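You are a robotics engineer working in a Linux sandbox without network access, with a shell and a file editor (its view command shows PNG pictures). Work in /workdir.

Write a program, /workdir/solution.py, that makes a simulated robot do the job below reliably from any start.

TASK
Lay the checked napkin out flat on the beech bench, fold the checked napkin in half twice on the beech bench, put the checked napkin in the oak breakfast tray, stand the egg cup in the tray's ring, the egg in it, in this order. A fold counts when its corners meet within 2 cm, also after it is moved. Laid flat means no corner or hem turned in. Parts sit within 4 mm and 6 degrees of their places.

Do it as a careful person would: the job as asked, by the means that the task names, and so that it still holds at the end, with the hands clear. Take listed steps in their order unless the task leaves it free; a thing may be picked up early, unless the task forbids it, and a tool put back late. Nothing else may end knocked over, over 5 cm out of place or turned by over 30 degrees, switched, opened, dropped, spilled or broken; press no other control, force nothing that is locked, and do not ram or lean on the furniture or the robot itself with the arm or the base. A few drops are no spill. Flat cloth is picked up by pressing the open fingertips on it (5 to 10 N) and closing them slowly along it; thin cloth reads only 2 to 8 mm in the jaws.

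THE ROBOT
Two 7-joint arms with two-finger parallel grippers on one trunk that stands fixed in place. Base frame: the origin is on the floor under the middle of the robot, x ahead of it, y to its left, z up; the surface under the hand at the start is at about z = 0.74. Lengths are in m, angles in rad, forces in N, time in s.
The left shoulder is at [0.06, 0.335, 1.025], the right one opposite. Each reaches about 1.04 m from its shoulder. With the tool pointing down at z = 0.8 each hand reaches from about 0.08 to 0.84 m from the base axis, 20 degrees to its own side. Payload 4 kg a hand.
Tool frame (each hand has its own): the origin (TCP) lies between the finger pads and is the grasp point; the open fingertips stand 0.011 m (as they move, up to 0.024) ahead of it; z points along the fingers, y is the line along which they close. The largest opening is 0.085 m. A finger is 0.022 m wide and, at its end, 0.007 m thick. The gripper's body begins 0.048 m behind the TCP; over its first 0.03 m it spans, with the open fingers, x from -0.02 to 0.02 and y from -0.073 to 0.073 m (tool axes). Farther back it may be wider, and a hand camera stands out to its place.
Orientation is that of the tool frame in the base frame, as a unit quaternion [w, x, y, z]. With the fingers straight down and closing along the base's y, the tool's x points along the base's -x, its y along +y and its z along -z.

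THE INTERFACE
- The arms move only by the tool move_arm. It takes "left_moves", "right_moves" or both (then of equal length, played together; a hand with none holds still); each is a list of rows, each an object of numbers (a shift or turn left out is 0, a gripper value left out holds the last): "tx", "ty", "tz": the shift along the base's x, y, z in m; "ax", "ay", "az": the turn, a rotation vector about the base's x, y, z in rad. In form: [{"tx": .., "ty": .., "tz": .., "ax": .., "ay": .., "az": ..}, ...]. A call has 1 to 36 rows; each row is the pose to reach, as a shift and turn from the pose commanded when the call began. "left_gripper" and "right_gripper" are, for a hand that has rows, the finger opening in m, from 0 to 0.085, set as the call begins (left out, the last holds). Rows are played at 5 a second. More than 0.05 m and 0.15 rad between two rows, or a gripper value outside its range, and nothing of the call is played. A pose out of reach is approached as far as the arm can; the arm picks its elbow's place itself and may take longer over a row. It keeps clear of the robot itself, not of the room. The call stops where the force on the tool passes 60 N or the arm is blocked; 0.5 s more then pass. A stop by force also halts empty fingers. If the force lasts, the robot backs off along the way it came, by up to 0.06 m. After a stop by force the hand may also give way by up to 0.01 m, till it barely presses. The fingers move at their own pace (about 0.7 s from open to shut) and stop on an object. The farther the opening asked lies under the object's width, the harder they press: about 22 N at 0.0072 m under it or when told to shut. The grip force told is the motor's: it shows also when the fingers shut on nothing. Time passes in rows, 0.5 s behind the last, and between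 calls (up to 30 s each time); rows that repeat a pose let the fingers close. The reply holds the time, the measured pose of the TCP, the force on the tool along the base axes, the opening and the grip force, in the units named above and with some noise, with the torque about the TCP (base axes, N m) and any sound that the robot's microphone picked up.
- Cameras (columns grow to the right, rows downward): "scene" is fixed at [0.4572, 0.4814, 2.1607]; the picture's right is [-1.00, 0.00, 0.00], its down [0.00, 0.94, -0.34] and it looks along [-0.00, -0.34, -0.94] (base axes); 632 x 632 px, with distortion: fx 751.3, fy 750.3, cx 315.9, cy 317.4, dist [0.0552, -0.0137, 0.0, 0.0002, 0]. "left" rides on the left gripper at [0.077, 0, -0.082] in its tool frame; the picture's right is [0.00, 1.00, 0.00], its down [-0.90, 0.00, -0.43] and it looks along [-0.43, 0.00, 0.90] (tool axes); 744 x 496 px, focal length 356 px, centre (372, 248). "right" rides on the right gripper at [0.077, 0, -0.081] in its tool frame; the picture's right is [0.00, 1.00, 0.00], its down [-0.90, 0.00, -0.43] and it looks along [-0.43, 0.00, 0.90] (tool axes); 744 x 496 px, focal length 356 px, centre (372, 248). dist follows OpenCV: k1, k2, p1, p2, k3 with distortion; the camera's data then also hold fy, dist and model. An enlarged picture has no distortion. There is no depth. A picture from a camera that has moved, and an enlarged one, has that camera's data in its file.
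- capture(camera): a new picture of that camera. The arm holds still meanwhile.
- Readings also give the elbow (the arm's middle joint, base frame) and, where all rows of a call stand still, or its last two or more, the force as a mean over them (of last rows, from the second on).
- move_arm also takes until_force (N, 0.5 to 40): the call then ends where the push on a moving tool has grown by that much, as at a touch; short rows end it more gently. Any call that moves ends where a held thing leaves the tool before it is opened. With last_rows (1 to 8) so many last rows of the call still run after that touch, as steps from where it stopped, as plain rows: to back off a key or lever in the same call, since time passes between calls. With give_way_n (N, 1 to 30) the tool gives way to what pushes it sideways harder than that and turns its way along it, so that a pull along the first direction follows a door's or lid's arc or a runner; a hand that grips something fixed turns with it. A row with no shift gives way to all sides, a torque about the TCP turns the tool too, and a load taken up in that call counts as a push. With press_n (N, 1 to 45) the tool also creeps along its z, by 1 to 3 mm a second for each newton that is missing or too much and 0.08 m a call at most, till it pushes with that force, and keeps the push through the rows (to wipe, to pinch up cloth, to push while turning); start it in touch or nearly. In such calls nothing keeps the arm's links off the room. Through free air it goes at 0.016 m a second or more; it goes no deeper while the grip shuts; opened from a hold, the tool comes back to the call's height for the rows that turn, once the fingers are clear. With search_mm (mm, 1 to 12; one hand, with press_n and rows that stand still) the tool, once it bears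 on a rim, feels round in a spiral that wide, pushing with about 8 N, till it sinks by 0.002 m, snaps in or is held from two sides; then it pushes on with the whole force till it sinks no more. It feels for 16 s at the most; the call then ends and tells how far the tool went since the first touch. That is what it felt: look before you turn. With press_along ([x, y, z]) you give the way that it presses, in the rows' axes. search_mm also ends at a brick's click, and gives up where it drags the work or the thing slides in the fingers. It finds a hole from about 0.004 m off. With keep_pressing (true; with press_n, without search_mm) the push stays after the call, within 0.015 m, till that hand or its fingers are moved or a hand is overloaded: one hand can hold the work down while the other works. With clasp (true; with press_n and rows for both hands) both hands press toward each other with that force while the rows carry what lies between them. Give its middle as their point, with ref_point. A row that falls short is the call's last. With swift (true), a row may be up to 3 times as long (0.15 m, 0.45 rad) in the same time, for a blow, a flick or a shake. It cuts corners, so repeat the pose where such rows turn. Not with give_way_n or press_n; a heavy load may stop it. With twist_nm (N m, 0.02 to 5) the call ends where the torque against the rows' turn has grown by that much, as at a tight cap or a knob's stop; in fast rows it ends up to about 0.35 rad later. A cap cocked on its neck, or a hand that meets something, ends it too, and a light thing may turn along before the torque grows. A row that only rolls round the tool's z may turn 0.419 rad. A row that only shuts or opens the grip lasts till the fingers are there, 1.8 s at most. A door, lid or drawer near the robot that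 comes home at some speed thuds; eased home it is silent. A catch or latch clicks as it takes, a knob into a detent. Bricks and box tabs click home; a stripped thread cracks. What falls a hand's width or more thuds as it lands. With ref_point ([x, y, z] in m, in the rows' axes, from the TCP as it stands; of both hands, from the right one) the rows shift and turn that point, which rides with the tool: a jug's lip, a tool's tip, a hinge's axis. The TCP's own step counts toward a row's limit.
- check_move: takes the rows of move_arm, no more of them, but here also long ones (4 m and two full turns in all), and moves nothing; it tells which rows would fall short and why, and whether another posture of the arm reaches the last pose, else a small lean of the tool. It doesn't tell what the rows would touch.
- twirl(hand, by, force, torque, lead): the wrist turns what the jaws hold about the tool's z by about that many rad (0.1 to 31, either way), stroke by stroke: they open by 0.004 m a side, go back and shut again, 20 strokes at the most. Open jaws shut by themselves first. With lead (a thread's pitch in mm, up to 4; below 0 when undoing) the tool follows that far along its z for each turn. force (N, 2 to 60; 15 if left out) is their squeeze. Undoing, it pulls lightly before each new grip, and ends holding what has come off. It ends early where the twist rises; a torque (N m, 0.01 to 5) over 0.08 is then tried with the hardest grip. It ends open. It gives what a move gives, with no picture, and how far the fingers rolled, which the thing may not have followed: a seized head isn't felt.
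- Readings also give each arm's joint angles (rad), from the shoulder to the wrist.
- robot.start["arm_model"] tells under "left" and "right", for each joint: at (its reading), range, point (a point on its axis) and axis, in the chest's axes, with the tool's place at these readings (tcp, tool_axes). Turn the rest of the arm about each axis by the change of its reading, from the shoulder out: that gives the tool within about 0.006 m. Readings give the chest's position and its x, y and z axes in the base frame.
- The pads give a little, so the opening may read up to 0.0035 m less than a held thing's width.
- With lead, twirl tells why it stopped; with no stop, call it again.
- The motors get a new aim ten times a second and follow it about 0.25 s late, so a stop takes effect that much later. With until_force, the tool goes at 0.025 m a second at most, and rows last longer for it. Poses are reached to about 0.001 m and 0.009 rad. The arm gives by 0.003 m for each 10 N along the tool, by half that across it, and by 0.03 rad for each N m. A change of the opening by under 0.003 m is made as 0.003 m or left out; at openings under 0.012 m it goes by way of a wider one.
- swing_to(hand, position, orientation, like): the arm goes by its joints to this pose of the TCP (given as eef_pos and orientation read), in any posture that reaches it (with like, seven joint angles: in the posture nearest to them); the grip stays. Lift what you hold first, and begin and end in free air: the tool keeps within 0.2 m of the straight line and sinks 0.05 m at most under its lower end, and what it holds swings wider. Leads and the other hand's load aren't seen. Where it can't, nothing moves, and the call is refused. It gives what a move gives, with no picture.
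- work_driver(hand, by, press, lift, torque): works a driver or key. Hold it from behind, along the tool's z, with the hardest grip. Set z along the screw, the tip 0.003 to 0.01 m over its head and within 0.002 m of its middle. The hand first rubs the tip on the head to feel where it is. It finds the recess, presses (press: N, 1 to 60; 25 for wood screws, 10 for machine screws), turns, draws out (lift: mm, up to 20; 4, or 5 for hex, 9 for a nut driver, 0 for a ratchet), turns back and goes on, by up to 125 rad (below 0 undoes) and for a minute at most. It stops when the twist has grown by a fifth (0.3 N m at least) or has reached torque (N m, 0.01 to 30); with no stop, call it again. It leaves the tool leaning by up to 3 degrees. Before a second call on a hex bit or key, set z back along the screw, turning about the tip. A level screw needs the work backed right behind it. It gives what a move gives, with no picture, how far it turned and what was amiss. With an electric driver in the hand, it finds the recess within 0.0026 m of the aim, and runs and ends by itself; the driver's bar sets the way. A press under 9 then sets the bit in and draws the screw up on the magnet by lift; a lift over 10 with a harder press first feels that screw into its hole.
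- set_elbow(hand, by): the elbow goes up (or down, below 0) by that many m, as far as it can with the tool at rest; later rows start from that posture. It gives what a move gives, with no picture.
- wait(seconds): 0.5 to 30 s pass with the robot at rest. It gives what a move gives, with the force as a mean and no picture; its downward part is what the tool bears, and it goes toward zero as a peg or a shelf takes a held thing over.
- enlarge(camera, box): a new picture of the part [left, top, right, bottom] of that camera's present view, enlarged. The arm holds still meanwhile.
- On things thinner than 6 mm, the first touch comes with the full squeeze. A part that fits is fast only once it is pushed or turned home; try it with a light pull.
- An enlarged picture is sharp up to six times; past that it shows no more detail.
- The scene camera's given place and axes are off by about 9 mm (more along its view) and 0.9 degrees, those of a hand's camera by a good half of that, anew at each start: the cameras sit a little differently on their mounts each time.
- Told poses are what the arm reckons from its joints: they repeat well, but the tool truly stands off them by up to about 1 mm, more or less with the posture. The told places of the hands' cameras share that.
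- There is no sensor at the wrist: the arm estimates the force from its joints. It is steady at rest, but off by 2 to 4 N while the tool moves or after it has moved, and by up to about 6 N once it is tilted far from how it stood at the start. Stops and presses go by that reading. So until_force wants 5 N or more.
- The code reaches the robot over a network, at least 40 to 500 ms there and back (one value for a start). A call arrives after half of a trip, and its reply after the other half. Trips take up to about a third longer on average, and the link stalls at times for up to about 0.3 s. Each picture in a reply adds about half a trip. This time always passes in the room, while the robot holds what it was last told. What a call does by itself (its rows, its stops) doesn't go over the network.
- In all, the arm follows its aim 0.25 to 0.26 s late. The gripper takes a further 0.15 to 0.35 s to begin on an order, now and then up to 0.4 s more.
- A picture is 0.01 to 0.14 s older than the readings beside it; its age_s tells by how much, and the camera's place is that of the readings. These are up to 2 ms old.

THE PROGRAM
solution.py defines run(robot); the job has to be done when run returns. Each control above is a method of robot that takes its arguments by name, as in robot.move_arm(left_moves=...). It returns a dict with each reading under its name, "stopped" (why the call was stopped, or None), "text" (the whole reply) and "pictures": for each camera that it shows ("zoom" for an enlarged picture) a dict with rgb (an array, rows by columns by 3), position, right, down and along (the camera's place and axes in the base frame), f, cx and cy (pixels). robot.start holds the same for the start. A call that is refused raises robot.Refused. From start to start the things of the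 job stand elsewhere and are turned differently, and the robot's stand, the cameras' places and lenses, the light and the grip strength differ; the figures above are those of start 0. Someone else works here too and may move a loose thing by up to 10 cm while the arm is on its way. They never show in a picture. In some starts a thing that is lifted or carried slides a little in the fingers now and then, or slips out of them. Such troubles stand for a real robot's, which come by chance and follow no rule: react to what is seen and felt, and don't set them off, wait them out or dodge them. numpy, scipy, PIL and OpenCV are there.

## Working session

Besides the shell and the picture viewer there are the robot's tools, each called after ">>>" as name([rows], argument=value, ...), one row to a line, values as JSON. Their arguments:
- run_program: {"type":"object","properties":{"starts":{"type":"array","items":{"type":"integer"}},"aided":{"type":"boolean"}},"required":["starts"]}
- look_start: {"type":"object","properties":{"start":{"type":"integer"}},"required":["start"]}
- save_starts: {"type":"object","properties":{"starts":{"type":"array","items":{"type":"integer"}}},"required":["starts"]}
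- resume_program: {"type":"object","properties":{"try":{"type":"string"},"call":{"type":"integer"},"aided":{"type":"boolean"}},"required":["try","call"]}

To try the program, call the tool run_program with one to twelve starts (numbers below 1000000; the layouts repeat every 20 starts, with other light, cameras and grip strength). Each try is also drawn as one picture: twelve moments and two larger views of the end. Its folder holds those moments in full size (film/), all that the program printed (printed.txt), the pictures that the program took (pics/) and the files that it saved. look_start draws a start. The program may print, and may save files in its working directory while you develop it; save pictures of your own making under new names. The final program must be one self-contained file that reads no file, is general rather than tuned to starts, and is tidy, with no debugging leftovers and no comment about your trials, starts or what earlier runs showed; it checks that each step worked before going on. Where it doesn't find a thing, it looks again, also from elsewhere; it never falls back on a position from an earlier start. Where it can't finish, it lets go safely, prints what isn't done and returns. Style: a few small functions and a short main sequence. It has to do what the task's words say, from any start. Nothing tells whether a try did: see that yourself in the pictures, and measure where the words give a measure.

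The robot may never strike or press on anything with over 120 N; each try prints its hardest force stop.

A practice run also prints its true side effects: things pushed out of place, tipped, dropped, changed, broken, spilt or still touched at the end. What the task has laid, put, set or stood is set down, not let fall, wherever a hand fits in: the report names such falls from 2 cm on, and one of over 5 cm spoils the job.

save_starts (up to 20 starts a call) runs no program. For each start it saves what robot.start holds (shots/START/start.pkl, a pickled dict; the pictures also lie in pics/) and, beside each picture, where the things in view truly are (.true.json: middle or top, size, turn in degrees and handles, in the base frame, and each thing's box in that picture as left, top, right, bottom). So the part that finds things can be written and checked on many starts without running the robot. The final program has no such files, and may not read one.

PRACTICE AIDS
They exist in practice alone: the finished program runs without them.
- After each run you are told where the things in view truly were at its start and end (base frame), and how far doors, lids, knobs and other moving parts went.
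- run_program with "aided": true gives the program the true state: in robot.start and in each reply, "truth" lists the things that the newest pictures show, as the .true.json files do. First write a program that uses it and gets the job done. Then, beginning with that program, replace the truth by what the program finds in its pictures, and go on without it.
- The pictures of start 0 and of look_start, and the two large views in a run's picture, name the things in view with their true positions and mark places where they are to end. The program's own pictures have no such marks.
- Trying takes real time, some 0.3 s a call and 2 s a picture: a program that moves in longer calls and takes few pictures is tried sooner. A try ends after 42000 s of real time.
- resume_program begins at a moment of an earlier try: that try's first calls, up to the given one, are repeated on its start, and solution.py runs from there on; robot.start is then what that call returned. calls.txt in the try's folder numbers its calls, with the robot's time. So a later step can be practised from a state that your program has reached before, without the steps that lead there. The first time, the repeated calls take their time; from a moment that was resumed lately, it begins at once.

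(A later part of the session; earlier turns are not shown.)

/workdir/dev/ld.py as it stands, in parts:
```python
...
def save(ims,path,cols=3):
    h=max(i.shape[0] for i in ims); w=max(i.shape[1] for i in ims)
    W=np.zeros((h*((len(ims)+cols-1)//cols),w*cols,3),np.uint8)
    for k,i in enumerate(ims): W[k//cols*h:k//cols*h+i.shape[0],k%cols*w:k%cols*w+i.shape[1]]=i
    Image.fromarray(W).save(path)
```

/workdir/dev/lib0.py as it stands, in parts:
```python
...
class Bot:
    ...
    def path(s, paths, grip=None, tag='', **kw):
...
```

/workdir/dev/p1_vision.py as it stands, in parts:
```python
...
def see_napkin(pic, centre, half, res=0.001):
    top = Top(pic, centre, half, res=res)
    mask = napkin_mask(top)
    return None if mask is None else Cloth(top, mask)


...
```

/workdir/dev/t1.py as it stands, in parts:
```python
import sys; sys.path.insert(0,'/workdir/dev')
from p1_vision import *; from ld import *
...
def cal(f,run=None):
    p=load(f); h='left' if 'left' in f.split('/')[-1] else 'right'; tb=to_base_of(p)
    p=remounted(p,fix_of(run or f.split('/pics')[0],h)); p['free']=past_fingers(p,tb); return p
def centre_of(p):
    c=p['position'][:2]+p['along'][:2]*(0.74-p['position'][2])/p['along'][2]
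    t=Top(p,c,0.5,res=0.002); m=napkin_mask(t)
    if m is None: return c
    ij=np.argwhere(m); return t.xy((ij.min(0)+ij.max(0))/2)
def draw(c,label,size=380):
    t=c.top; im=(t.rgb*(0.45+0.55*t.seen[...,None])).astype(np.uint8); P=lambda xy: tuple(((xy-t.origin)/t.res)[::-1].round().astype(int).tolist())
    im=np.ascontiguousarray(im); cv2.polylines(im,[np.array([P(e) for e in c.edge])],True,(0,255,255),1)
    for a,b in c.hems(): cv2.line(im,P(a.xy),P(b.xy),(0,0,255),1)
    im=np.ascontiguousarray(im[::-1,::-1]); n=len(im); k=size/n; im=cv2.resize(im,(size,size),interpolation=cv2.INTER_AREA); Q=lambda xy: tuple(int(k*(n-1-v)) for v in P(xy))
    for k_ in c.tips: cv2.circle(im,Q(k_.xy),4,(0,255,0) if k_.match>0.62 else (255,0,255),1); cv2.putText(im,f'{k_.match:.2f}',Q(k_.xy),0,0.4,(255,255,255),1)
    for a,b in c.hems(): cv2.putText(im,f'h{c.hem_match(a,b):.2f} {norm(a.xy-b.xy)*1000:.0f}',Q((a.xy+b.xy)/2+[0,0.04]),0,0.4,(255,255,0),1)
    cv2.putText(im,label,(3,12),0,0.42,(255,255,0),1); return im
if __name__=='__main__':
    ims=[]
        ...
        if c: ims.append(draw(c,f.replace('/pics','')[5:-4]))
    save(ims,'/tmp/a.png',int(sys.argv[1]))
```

```bash
cd /workdir; for s in 0 1 2 3 4 5 7 9 12 14 17 19; do tail -1 runs/027_start$s/log.txt | cut -c1-60; grep -o "real=[0-9]*" runs/027_start$s/log.txt | tail -1; done | paste - - | head -12; cat > dev/sv.py <<'E'
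"""sv.py cols half kind runs... : draw the pictures taken by function `kind` in these runs"""
import sys,re; sys.path.insert(0,'/workdir/dev')
from t1 import *
cols,half,kind=int(sys.argv[1]),float(sys.argv[2]),sys.argv[3]; ims=[]; N=int(os.environ.get('N',99)); SZ=int(os.environ.get('SZ',300))
for run in sys.argv[4:]:
    k=0
    for l in open(f'runs/{run}/log.txt'):
        m=re.match(r"\[(\d+)\] (\S+) .*'camera': '(left|right)'",l)
        if m and re.search(kind,m[2]) and k<N:
            f=f'runs/{run}/pics/{int(m[1]):03d}_{m[3]}.png'; k+=1
            if not os.path.exists(f): continue
            p=cal(f); c=see_napkin(p,centre_of(p),half)
            if c: ims.append(draw(c,f.replace('/pics','')[5:-4].replace('_start','s'),SZ))
save(ims,'/tmp/a.png',cols)
E
N=6 python3 dev/sv.py 6 0.3 'survey|tail' 027_start{0,2,3,5,9,12}
```

```text
      NAPKIN [[297, 156, 742], [663, 161, 744], [667, -208, 	real=2069
      NAPKIN [[252, -145, 811], [249, 220, 772], [263, 255, 	real=891
      NAPKIN [[649, 180, 755], [462, -63, 743], [689, -317, 	real=2178
      NAPKIN [[387, -85, 741], [610, 147, 748], [504, -7, 74	real=2064
      NAPKIN [[301, 281, 1125], [244, -49, 1167], [199, -123	real=1139
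      NAPKIN [[664, -323, 756], [438, -128, 744], [598, 172,	real=2078
      NAPKIN [[330, 359, 755], [414, 395, 746], [396, 395, 7	real=1949
      NAPKIN [[686, -422, 743], [456, -134, 746], [644, 69, 	real=1310
      NAPKIN [[597, -436, 803], [563, -135, 741], [497, 60, 	real=2198
      NAPKIN [[329, 39, 744], [362, 46, 744], [404, 31, 742]	real=1244
      NAPKIN [[718, 136, 748], [674, 18, 742], [710, -291, 7	real=2420
      NAPKIN [[457, 40, 757], [690, -169, 757], [587, -63, 7	real=2140
```

View /tmp/a.png

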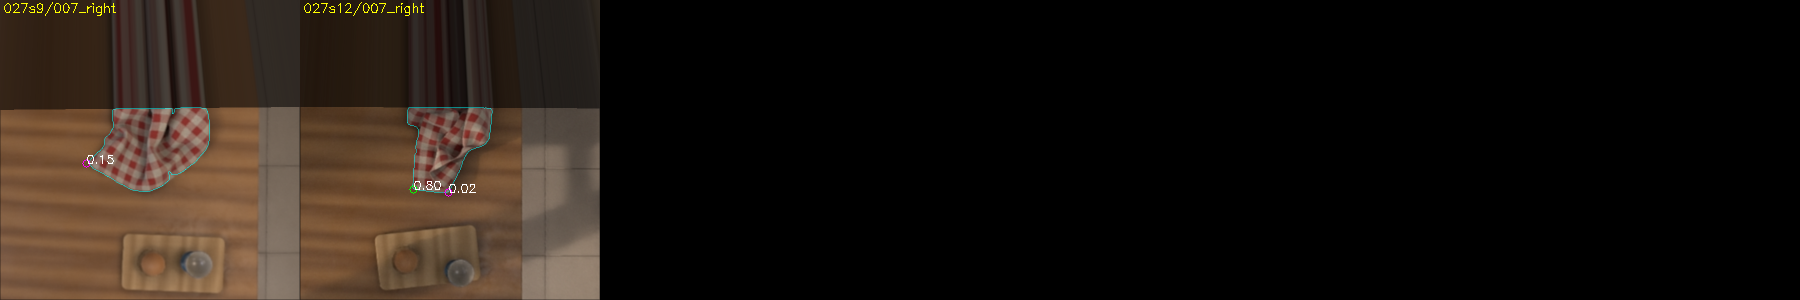

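```bash
cd /workdir; ls runs/027_start0/pics | grep png | tr '\n' ' '; echo; grep camera runs/027_start0/log.txt | cut -c1-70 | head -12;  ls runs/027_start9/pics | grep png | tr '\n' ' '; grep camera runs/027_start9/log.txt | cut -c1-70 | head -8; head -12 runs/027_start0/calls.txt | cut -c1-150
```

```text
000_left.png 000_right.png 000_scene.png 003_left.png 005_right.png 008_right.png 012_right.png 025_left.png 041_right.png 045_right.png 058_left.png 073_right.png 077_right.png 090_left.png 105_right.png 108_left.png 109_right.png 123_right.png 131_right.png 134_left.png 135_right.png 148_right.png 151_left.png 152_right.png 
[2] locate>look_at>look t=6.7 real=19 {'camera': 'left'}  
[4] locate>look_at>look t=9.7 real=27 {'camera': 'right'}  
[6] survey>look_at>look t=12.0 real=33 {'camera': 'right'}  
[9] open_out>close_look>look t=18.1 real=48 {'camera': 'right'}  
[19] open_out>tail_spot>look t=43.1 real=250 {'camera': 'left'}  
[31] survey>look_at>look t=69.3 real=486 {'camera': 'right'}  
[34] open_out>close_look>look t=74.8 real=499 {'camera': 'right'}  
[44] open_out>tail_spot>look t=98.4 real=694 {'camera': 'left'}  
[56] survey>look_at>look t=125.0 real=903 {'camera': 'right'}  
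[59] open_out>close_look>look t=129.8 real=914 {'camera': 'right'}  
[69] open_out>tail_spot>look t=155.5 real=1112 {'camera': 'left'}  
[81] survey>look_at>look t=185.2 real=1375 {'camera': 'right'}  
000_left.png 000_right.png 000_scene.png 005_left.png 007_right.png 010_right.png 014_right.png 028_left.png 044_right.png 047_right.png 062_left.png 077_right.png 081_right.png 086_right.png 089_right.png 094_right.png 097_right.png 102_right.png 106_right.png 111_right.png 114_right.png 119_right.png 122_right.png 127_right.png 130_right.png 135_right.png 138_right.png 143_right.png 146_right.png 151_right.png 154_right.png 159_right.png 162_right.png 167_right.png 170_right.png [3] locate>look_at>look t=15.5 real=35 {'camera': 'left'}  
[5] locate>look_at>look t=18.5 real=42 {'camera': 'right'}  
[7] survey>look_at>look t=21.0 real=49 {'camera': 'right'}  
[10] open_out>close_look>look t=26.9 real=62 {'camera': 'right'}  
[20] open_out>tail_spot>look t=54.9 real=271 {'camera': 'left'}  
[32] survey>look_at>look t=80.1 real=482 {'camera': 'right'}  
[35] open_out>close_look>look t=85.0 real=493 {'camera': 'right'}  
[45] open_out>tail_spot>look t=110.6 real=700 {'camera': 'left'}  
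1 6.7 s move_arm
2 6.8 s capture
3 9.7 s move_arm
4 9.8 s capture
5 12.0 s move_arm
6 12.1 s capture
7 13.9 s move_arm
8 18.1 s move_arm
9 18.2 s capture
10 19.5 s move_arm
11 20.9 s move_arm
12 22.5 s move_arm
```

```bash
cd /workdir; cat > dev/sv.py <<'E'
"""sv.py cols half kind runs... : draw the pictures taken by function `kind` in these runs"""
import sys,re; sys.path.insert(0,'/workdir/dev')
from t1 import *
def shots(run,kind):
    fs=[f for f in sorted(glob.glob(f'/workdir/runs/{run}/pics/*.png')) if '/000_' not in f]
    L=open(f'/workdir/runs/{run}/log.txt').read().split('\n'); out=[]
    ms=[(re.match(r"\[(\d+)\] (\S*) .*'camera': '(\w+)'",l),i) for i,l in enumerate(L)]; ms=[(m,i) for m,i in ms if m]
    for (m,i),f in zip(ms,fs):
        if re.search(kind,m[2]): out.append((f,int(m[1]),np.array(eval(L[i+1].split('NAPKIN ')[1].split(']]')[0]+']]'))/1000 if 'NAPKIN' in L[i+1] else None))
    return out
if __name__=='__main__':
    cols,half,kind=int(sys.argv[1]),float(sys.argv[2]),sys.argv[3]; ims=[]; sl=eval('slice(%s)'%os.environ.get('N','99')); SZ=int(os.environ.get('SZ',300))
    for run in sys.argv[4:]:
        for f,n,K in shots(run,kind)[sl]:
            if 'scene' in f: continue
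            p=cal(f); c=see_napkin(p,centre_of(p),half)
            if not c: continue
            im=draw(c,f"{run.replace('_start','s')} [{n}] {f[-12:-4]}",SZ)
            if K is not None:
                for j,k in enumerate(K): cv2.putText(im,str(j),tuple(int(SZ*(1-v/(2*half)))+d for v,d in zip((k[:2]-c.top.origin)[::-1],(-3,4))),0,0.4,(0,255,0),1)
            ims.append(im)
    save(ims,'/tmp/a.png',cols)
E
N=1,7 python3 dev/sv.py 6 0.3 'survey|tail' 027_start{0,2,3,5,9,12}
```

```text
(no output)
```

View /tmp/a.png

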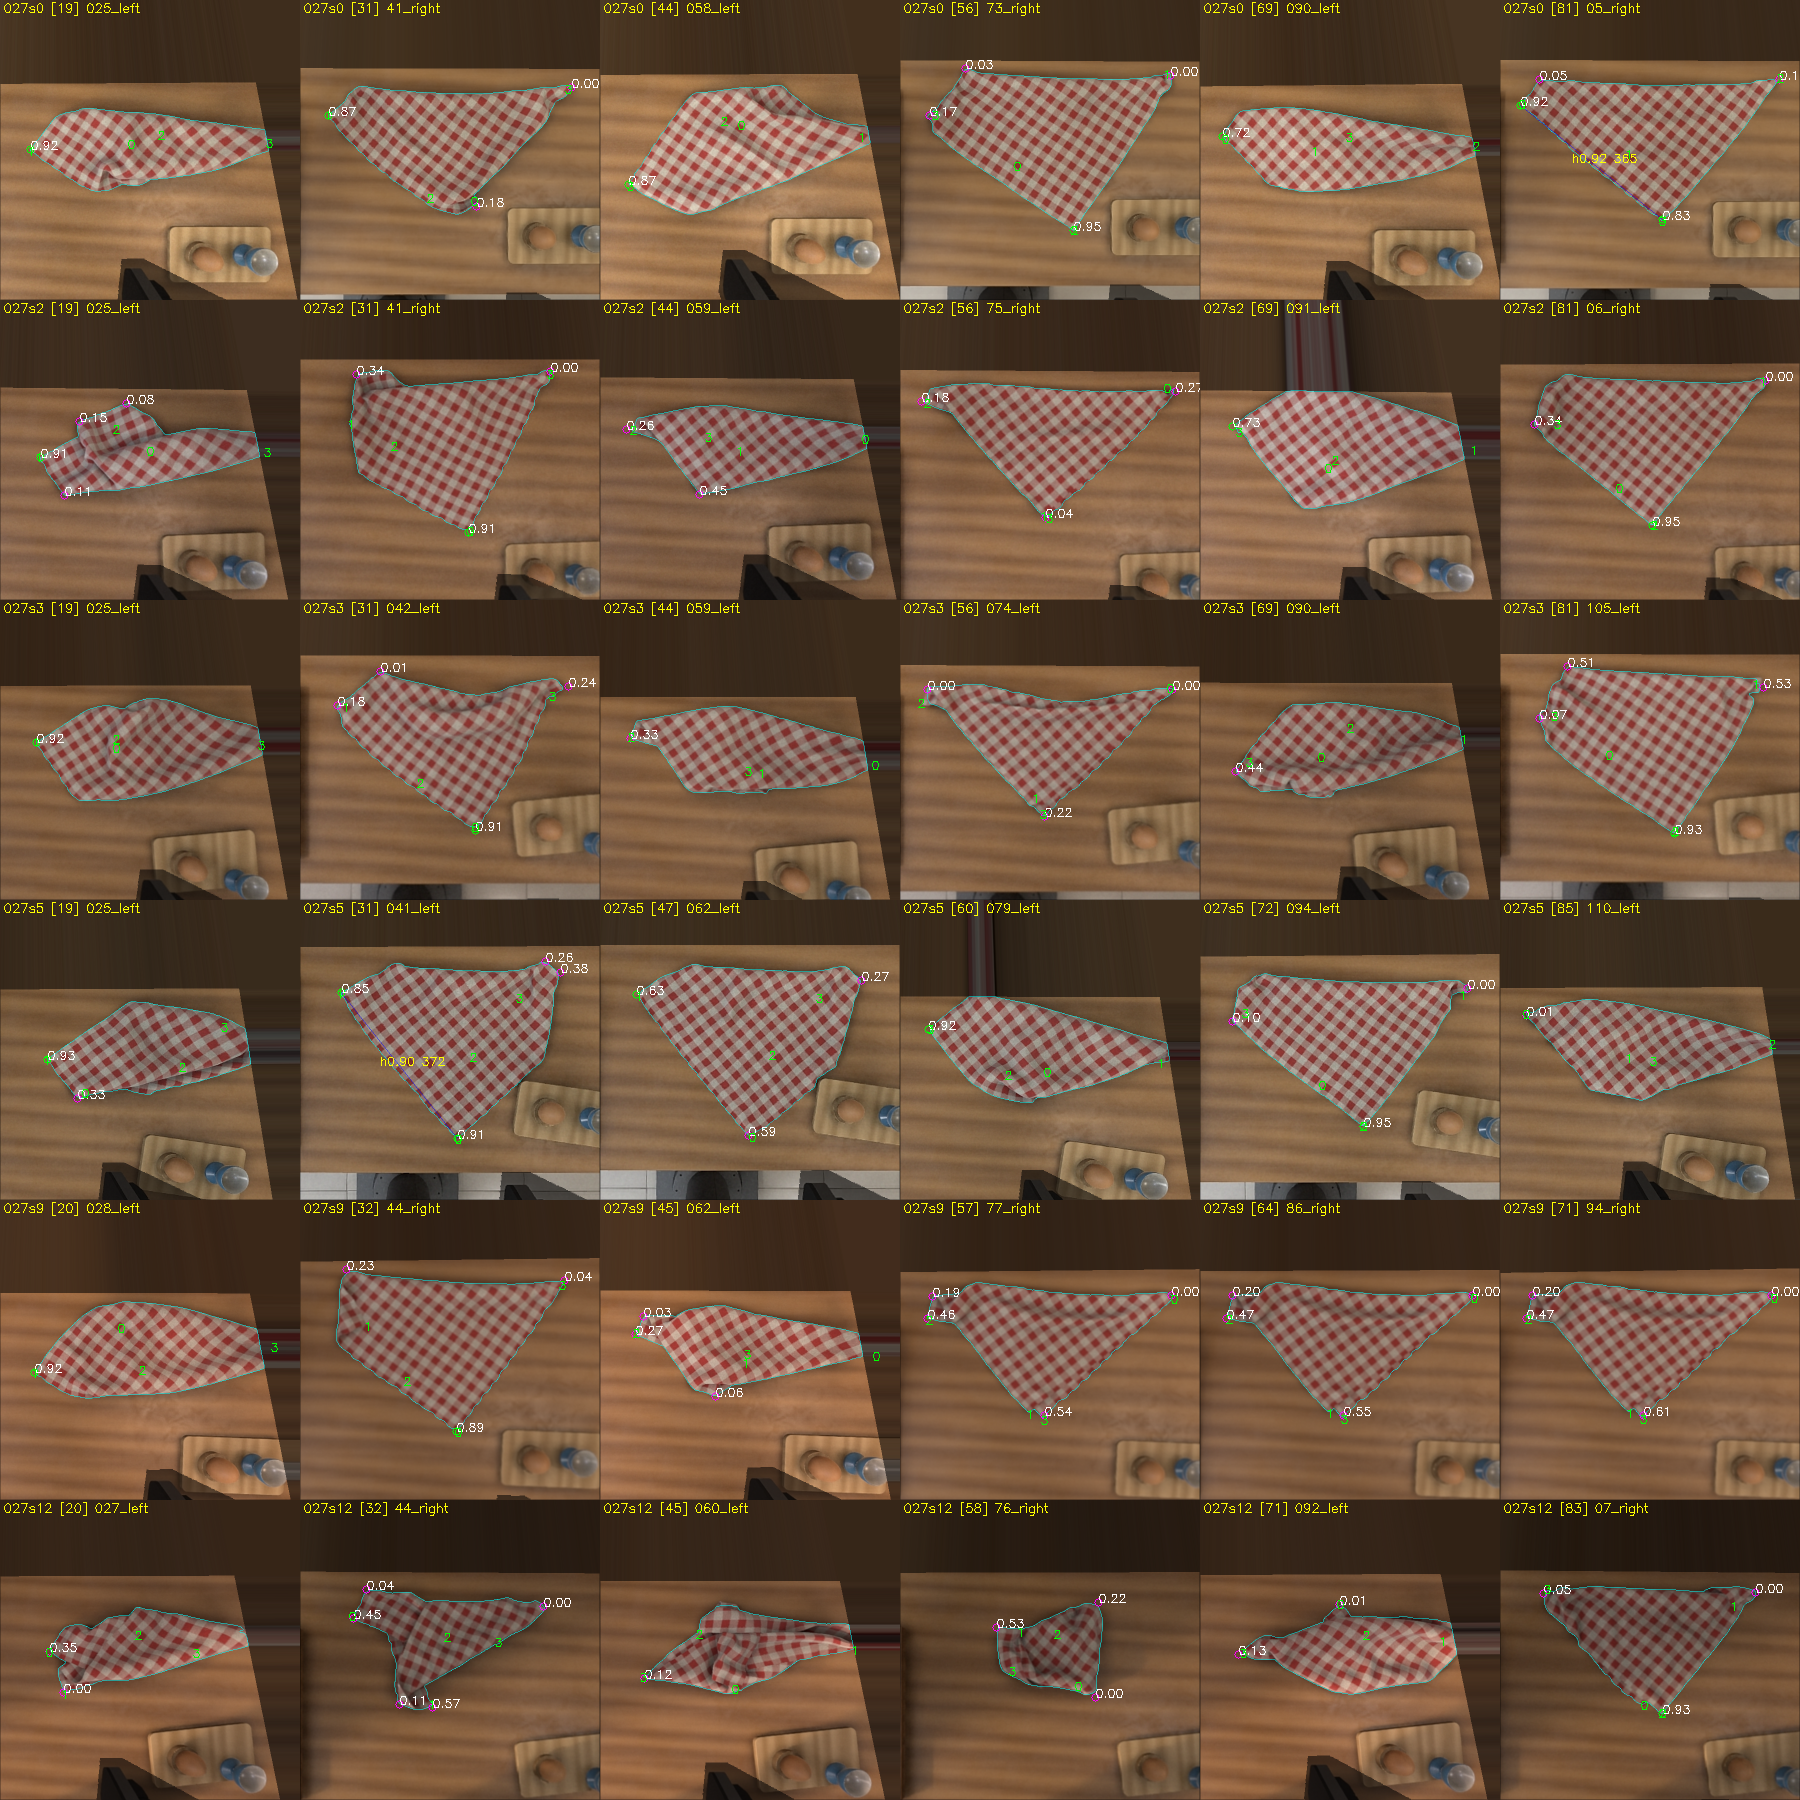

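```bash
cd /workdir; ls; ls dev; wc -l dev/p*.py dev/x1.py dev/log.py; cat dev/p1_vision.py
```

```text
__pycache__
dev
pics
runs
shots
solution.py
start0
act1.py
cal.py
crop.py
e1.py
e10.py
e11.py
e2.py
e3.py
e4.py
e5.py
e6.py
e7.py
e8.py
e9.py
ids.py
kin.py
ld.py
lib0.py
lib1.py
lock
log.py
m.py
mock.py
p1_vision.py
p2_arms.py
p3_napkin.py
sv.py
t1.py
tops.py
vis.py
x1.py
  316 dev/p1_vision.py
  146 dev/p2_arms.py
  313 dev/p3_napkin.py
   47 dev/x1.py
   53 dev/log.py
  875 total
"""Spread and fold the napkin, lay it in the tray, then set the egg cup in its ring and the egg in the cup."""
from collections import namedtuple

import cv2
import numpy as np
from scipy import ndimage
from scipy.optimize import least_squares
from scipy.spatial.transform import Rotation

HANDS = ('left', 'right')
SIDE = {'left': 1, 'right': -1}
BENCH = 0.74                    # height of the bench top
NAPKIN = 0.38                   # side of the napkin
CHECK = 0.03                    # period of its stripes
HEM = 0.01                      # width of the stripe along each hem
TRAY = np.array([0.32, 0.244, 0.762])      # length and width inside the rim, and the rim's height
RIM = 0.008                     # thickness of the tray's rim
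BOARD = np.array([0.11, 0.2, 0.75])
OPEN = 0.085                    # widest opening of the jaws
TIP = 0.024                     # how far the shut fingertips stand ahead of the TCP


# ---------------------------------------------------------------- geometry

def unit(angle):
    return np.array([np.cos(angle), np.sin(angle)])


def bearing(v):
    return np.arctan2(v[1], v[0])


def wrap(angle, mid=0.0, period=2 * np.pi):
    return mid + (angle - mid + period / 2) % period - period / 2


def norm(v):
    return np.linalg.norm(v, axis=-1)


def along(v):
    return v / norm(v)[..., None]


def left_of(v):
    return v[..., ::-1] * [-1, 1]


def lifted(xy, z):
    xy = np.asarray(xy, float)
    return np.concatenate([xy, np.broadcast_to(z, xy.shape[:-1])[..., None]], -1)


# ---------------------------------------------------------------- pictures

def axes(pic):
    return np.array([pic['right'], pic['down'], pic['along']])


def project(pic, points):
    q = (points - pic['position']) @ axes(pic).T
    return q[..., :2] / np.maximum(q[..., 2:], 1e-3) * pic['f'] + [pic['cx'], pic['cy']]


def pixels(image, px):
    return ndimage.map_coordinates(image, [px[..., 1] - 0.5, px[..., 0] - 0.5], order=1, mode='nearest')


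def remounted(pic, fix):
    """The picture with its camera shifted by fix[:3] and turned by fix[3:], in the camera's own axes."""
    right, down, ahead = Rotation.from_rotvec(fix[3:] @ axes(pic)).apply(axes(pic))
    return dict(pic, position=pic['position'] + fix[:3] @ axes(pic), right=right, down=down, along=ahead)


def mount_error(pic, to_base):
    """How a hand camera truly sits, from the edges of the open finger pads in its picture."""
    edges = [((0.0111, 0.0438, -0.022), (0.0111, 0.0438, 0.008), (0, 1, 0)),
             ((-0.0111, 0.0425, -0.019), (-0.0111, 0.0425, 0.007), (-1, 0, 0)),
             ((-0.007, 0.0425, 0.011), (0.007, 0.0425, 0.011), (0, 0, 1))]
    model = np.array([np.linspace((a, n), (b, n), 14) * [1, s, 1] for s in (1, -1) for a, b, n in edges])
    points = to_base(model[:, :, 0].reshape(-1, 3))
    px = project(pic, points)
    normal = along(left_of(np.gradient(px.reshape(6, -1, 2), axis=1).reshape(-1, 2)))
    brighter = project(pic, to_base((model[:, :, 0] + 0.001 * model[:, :, 1]).reshape(-1, 3))) - px
    normal *= np.sign(np.sum(normal * brighter, 1))[:, None]
    grey = pic['rgb'].astype(np.float32).mean(-1)
    shifts = np.mgrid[-12:12.1:0.75, -12:12.1:0.75, -24:25:2].reshape(3, -1).T / 1000
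    q, n = project(pic, points[::2] - (shifts @ axes(pic))[:, None]), 2.5 * normal[::2]
    soft = cv2.GaussianBlur(np.log(grey + 4), (0, 0), 1.5)
    fix = np.r_[shifts[np.argmax(np.tanh(3 * (pixels(soft, q + n) - pixels(soft, q - n))).mean(1))], 0, 0, 0]
    grey, n = cv2.GaussianBlur(grey, (0, 0), 0.7), normal[:, None]
    for reach in (4, 2.5):
        q = project(remounted(pic, fix), points)[:, None] + np.arange(-reach, reach, 0.1)[:, None] * n
        found = q[np.arange(len(q)), np.argmax(pixels(grey, q + n) - pixels(grey, q - n), 1)]
        fix = least_squares(lambda f: np.r_[np.sum((project(remounted(pic, f), points) - found) * normal, 1), f[3:] / 0.004],
                            fix, loss='soft_l1', f_scale=0.5, x_scale=1e-3).x
    return fix


def past_fingers(pic, to_base):
    """Mask of the pixels that the open fingers leave free."""
    free = np.ones(pic['rgb'].shape[:2], np.uint8)
    sections = [(0.0125, 0.0125, 0.0415, 0.052), (-0.005, 0.013, 0.0415, 0.059), (-0.04, 0.02, 0.0415, 0.078)]
    for side in (1, -1):
        box = np.array([(s * x, side * y, z) for z, x, *ys in sections for y in ys for s in (1, -1)])
        cv2.fillConvexPoly(free, cv2.convexHull(project(pic, to_base(box)).astype(np.int32)), 0)
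    free[int(project(pic, to_base(np.array([0.0, 0, -0.018])))[1]):] = 0
    return free


class Top:
    """A picture redrawn as seen from straight above, on the plane at height z: rows run along x, columns along y."""

    def __init__(self, pic, centre, half, z=BENCH + 0.002, res=0.001):
        self.res, self.origin = res, np.asarray(centre[:2]) - half
        n = int(2 * half / res)
        px = project(pic, lifted(self.xy(np.mgrid[:n, :n].transpose(1, 2, 0)), z)).astype(np.float32) - 0.5
        self.seen = cv2.remap(pic['free'], px, None, cv2.INTER_NEAREST) > 0
        self.seen[[0, -1]] = self.seen[:, [0, -1]] = False
        self.rgb = cv2.remap(np.ascontiguousarray(pic['rgb']), px, None, cv2.INTER_LINEAR, borderMode=cv2.BORDER_REPLICATE)
        self.log = np.log(cv2.GaussianBlur(self.rgb.astype(np.float32), (0, 0), 0.8) + 4)
        r, g, b = self.log.transpose(2, 0, 1)
        self.red, self.tan, self.light = r - g, g - b, (r + g + b) / 3

    def xy(self, ij):
        return self.origin + np.asarray(ij) * self.res

    def at(self, image, xy):
        ij = (xy - self.origin) / self.res
        return ndimage.map_coordinates(image.astype(np.float32), [ij[..., 0], ij[..., 1]], order=1, mode='nearest')


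def blur(image, sigma):
    return cv2.GaussianBlur(image.astype(np.float32), (0, 0), sigma)


def disc(radius):
    return cv2.getStructuringElement(cv2.MORPH_ELLIPSE, (2 * max(1, round(radius)) + 1,) * 2)


def grow(mask, radius):
    return cv2.dilate(mask.astype(np.uint8), disc(radius)) > 0


def shrink(mask, radius):
    return cv2.erode(mask.astype(np.uint8), disc(radius)) > 0


def biggest(mask, weight):
    labels, n = ndimage.label(mask)
    return labels == 1 + np.argmax(ndimage.sum(weight, labels, range(1, n + 1))) if n else mask


# ---------------------------------------------------------------- seeing the napkin

Corner = namedtuple('Corner', 'xy back ahead index match')    # back and ahead: its two sides, going anticlockwise


def napkin_mask(top):
    mm = 0.001 / top.res
    lit = top.seen & (top.light > 3.2)
    if not lit.any():
        return None
    redder = top.red - top.tan
    checks = lit & (redder > max(0.5, np.percentile(redder[lit], 20) + 0.6)) & (top.red > 0.55)
    checks = grow(shrink(checks, 1.5 * mm), 1.5 * mm)
    near = biggest(grow(checks, 24 * mm), checks)
    checks &= near
    if checks.sum() < 600 * mm * mm:
        return None
    core = shrink(grow(checks, 24 * mm), 25 * mm)
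    cloth = np.median(top.tan[core])
    around = grow(near, 15 * mm) & ~near & top.seen & (top.tan > cloth + 0.12)
    wood = np.median(top.tan[around]) if around.any() else cloth + 0.3
    sure = near & top.seen & (blur(top.tan, 1.5 * mm) < cloth + 0.25 * (wood - cloth)) | core
    sure = biggest(grow(shrink(sure, 2 * mm), 2 * mm), checks)
    rim = grow(sure, 8 * mm) & ~grow(sure, 3 * mm) & top.seen
    wood = (blur(np.minimum(top.tan, wood) * rim, 8 * mm) + 0.01 * wood) / (blur(rim, 8 * mm) + 0.01)
    mask = grow(sure, 6 * mm) & top.seen & (top.tan < (cloth + wood) / 2) | shrink(sure, 2 * mm)
    mask &= grow(shrink(mask, 2 * mm), 3 * mm)
    return ndimage.binary_fill_holes(biggest(mask, checks))


def outline(top, mask):
    """The mask's border, anticlockwise, one point a millimetre."""
    c = max(cv2.findContours(mask.astype(np.uint8), cv2.RETR_EXTERNAL, cv2.CHAIN_APPROX_NONE)[0], key=len)[:, 0, ::-1]
    c = ndimage.gaussian_filter1d(top.xy(c), 1.5, axis=0, mode='wrap')
    if np.sum(left_of(c) * np.roll(c, -1, 0)) < 0:
        c = c[::-1]
    c = c - 0.5 * top.res * left_of(along(np.roll(c, -2, 0) - np.roll(c, 2, 0) + 1e-9))
    c = np.vstack([c, c[:1]])
    s = np.r_[0, np.cumsum(norm(np.diff(c, axis=0)))]
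    return np.stack([np.interp(np.arange(0, s[-1], 0.001), s, k) for k in c.T], 1)


def stripes(depth):
    """The pattern at a depth from a hem: 1 in the hem's own colour, -1 in the other."""
    return np.clip(2 * np.sin((HEM - depth) * 2 * np.pi / CHECK), -1, 1)


def standard(v):
    v = v - v.mean(-1, keepdims=True)
    return v / (norm(v)[..., None] + 1e-6)


class Cloth:
    """The napkin in one picture: its outline, its corners and its stripes."""

    def __init__(self, top, mask):
        self.top, self.mask, self.dye = top, mask, np.exp(-top.red)
        self.edge = outline(top, mask)
        self.centre = (self.edge.min(0) + self.edge.max(0)) / 2
        self.whole = top.seen[grow(mask, 3)].mean() > 0.999
        self.area = mask.sum() * top.res ** 2
        n = len(self.edge)
        back, ahead = along(np.roll(self.edge, 30, 0) - self.edge), along(np.roll(self.edge, -30, 0) - self.edge)
        bend = np.where(np.sum(left_of(ahead) * back, 1) > 0, np.sum(back * ahead, 1), -1)
        tips = [i for i in range(n) if bend[i] > -0.65 and bend[i] == bend[np.arange(i - 25, i + 26) % n].max()]
        in_sight = shrink(top.seen, 10)
        self.tips = [self.corner_at(i) for i in tips if top.at(in_sight, self.piece(i - 30, i + 30)).all()]
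        self.corners = [c for c in self.tips if c.match > 0.62]

    def piece(self, i, j):
        return self.edge[np.arange(i, j) % len(self.edge)]

    def corner_at(self, i):
        """A tip of the outline, and how well its stripes match those at a true corner."""
        sides = self.piece(i - 42, i - 6)[::-1], self.piece(i + 7, i + 43)
        back, ahead = (along(np.polyfit(np.arange(36), s, 1)[0]) for s in sides)
        lengths = np.linalg.lstsq(np.stack([back, -ahead], 1), sides[1].mean(0) - sides[0].mean(0), rcond=None)[0]
        xy = sides[0].mean(0) + lengths[0] * back
        u, v = np.mgrid[0.003:0.048:0.0015, 0.003:0.048:0.0015].reshape(2, -1)
        grid = xy + u[:, None] * back + v[:, None] * ahead
        if norm(xy - self.edge[i]) > 0.012:
            return Corner(self.edge[i], back, ahead, i, 0.0)
        dye = standard(self.top.at(self.dye, grid))
        return Corner(xy, back, ahead, i, np.sqrt(2) * min(abs(dye @ standard(stripes(d))) for d in (u, v)))

    def promise(self, tip):
        """How likely a tip is a free corner: true to the pattern, crisp and far out."""
        offsets = [(self.piece(tip.index + i, tip.index + i + 35) - tip.xy) @ left_of(side) for i, side in ((-35, tip.back), (0, tip.ahead))]
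        return tip.match - 250 * np.sqrt(np.mean(np.square(offsets))) + 8 * norm(tip.xy - self.edge.mean(0))

    def hem_match(self, a, b):
        """How well the stripes along the outline from corner a to corner b match a hem, at the worst place."""
        run = self.piece(a.index + 15, a.index + (b.index - a.index) % len(self.edge) - 15)
        if len(run) < 100:
            return 0.0
        inward = left_of(along(np.gradient(ndimage.gaussian_filter1d(run, 12, axis=0, mode='nearest'), axis=0)))
        depth = np.arange(0.002, 0.033, 0.001)
        band = self.top.at(self.dye, run[:, None] + depth[:, None] * inward[:, None])
        match = standard(ndimage.uniform_filter1d(band, 30, axis=0)[15:-15]) @ standard(stripes(depth))
        return max(match.min(), -match.max())

    def hems(self):
        """Pairs of neighbouring true corners with the whole hem between them in sight."""
        ring = sorted(self.corners, key=lambda c: c.index)
        return [(a, b) for a, b in zip(ring, ring[1:] + ring[:1])
                if 0.87 < norm(b.xy - a.xy) / NAPKIN < 1.04 and (b.index - a.index) % len(self.edge) < 1200 * NAPKIN
                and min(a.ahead @ along(b.xy - a.xy), b.back @ along(a.xy - b.xy)) > 0.85]

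    def four_tips(self):
        """The tips at the corners of the outline's rectangle, anticlockwise from the near left one; else None."""
        box = cv2.boxPoints(cv2.minAreaRect(self.edge.astype(np.float32)))
        box = sorted(box, key=lambda xy: wrap(bearing(xy - box.mean(0)), 1.5 * np.pi))
        tips = [self.tip_near(xy, 0.05) for xy in box]
        return tips if all(tips) else None

    def tip_near(self, xy, reach):
        return min((t for t in self.tips if norm(t.xy - xy) < reach), key=lambda t: norm(t.xy - xy), default=None)

    def stripe_phase(self, xy, direction, inward):
        """Distance along direction from xy to the nearest middle of a red stripe, taken in a band inward of xy."""
        s = np.arange(-0.04, 0.0401, 0.001)
        band = xy + s[:, None, None] * direction + np.arange(-0.008, 0.0221, 0.001)[:, None] * inward
        weight = np.exp(-0.5 * (s / 0.015) ** 2)[:, None] * self.top.at(shrink(self.mask & self.top.seen, 2), band)
        k = np.broadcast_to(2 * np.pi / CHECK * s[:, None], weight.shape)
        rows = np.concatenate([np.stack([np.cos(k), np.sin(k)], -1), np.broadcast_to(np.eye(k.shape[1]), k.shape + k.shape[1:])], -1)
        root = np.sqrt(weight).ravel()
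        c = np.linalg.lstsq(rows.reshape(root.size, -1) * root[:, None], -self.top.at(self.dye, band).ravel() * root, rcond=None)[0]
        return bearing(c) * CHECK / (2 * np.pi)


def see_napkin(pic, centre, half, res=0.001):
    top = Top(pic, centre, half, res=res)
    mask = napkin_mask(top)
    return None if mask is None else Cloth(top, mask)


# ---------------------------------------------------------------- seeing the tray and the board

Frame = namedtuple('Frame', 'xy turn match')


def rectangle(size, frame):
    ex = unit(frame.turn)
    return frame.xy + np.array([(1, 1), (-1, 1), (-1, -1), (1, -1)]) * size[:2] / 2 @ np.array([ex, left_of(ex)])


def find_rectangle(pic, size, centre, half, step):
    """Where the light steps up (or down, below 0) going out over all four sides of a rectangle of this size."""
    best = Frame(np.asarray(centre, float), 0.0, 0.0)
    for res, turns in ((0.003, np.arange(-0.7, 0.71, 0.035)), (0.001, np.arange(-0.035, 0.036, 0.007))):
        top = Top(pic, best.xy, half, size[2], res)
        light = np.where(top.seen, top.light, np.nan)
        a, b, n = round(size[0] / 2 / res), round(size[1] / 2 / res), len(light)
        found = []
        for turn in best.turn + turns:
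            warp = cv2.getRotationMatrix2D((n / 2, n / 2), -np.degrees(turn), 1)
            gx, gy = np.tanh(np.nan_to_num(np.gradient(cv2.warpAffine(light, warp, (n, n), borderValue=np.nan))) / step)
            gx, gy = ndimage.uniform_filter1d(gx, 2 * b, 1), ndimage.uniform_filter1d(gy, 2 * a, 0)
            score = (gx[2 * a:, b:-b] - gx[:-2 * a, b:-b] + gy[a:-a, 2 * b:] - gy[a:-a, :-2 * b]) / 4
            i, j = (np.unravel_index(np.argmax(score), score.shape) + np.array([a, b]) - n / 2) * res
            found.append(Frame(top.xy(n / 2) + i * unit(turn) + j * left_of(unit(turn)), turn, float(score.max())))
        best, half = max(found, key=lambda f: f.match), max(size[:2]) / 2 + 0.02
    return best
```

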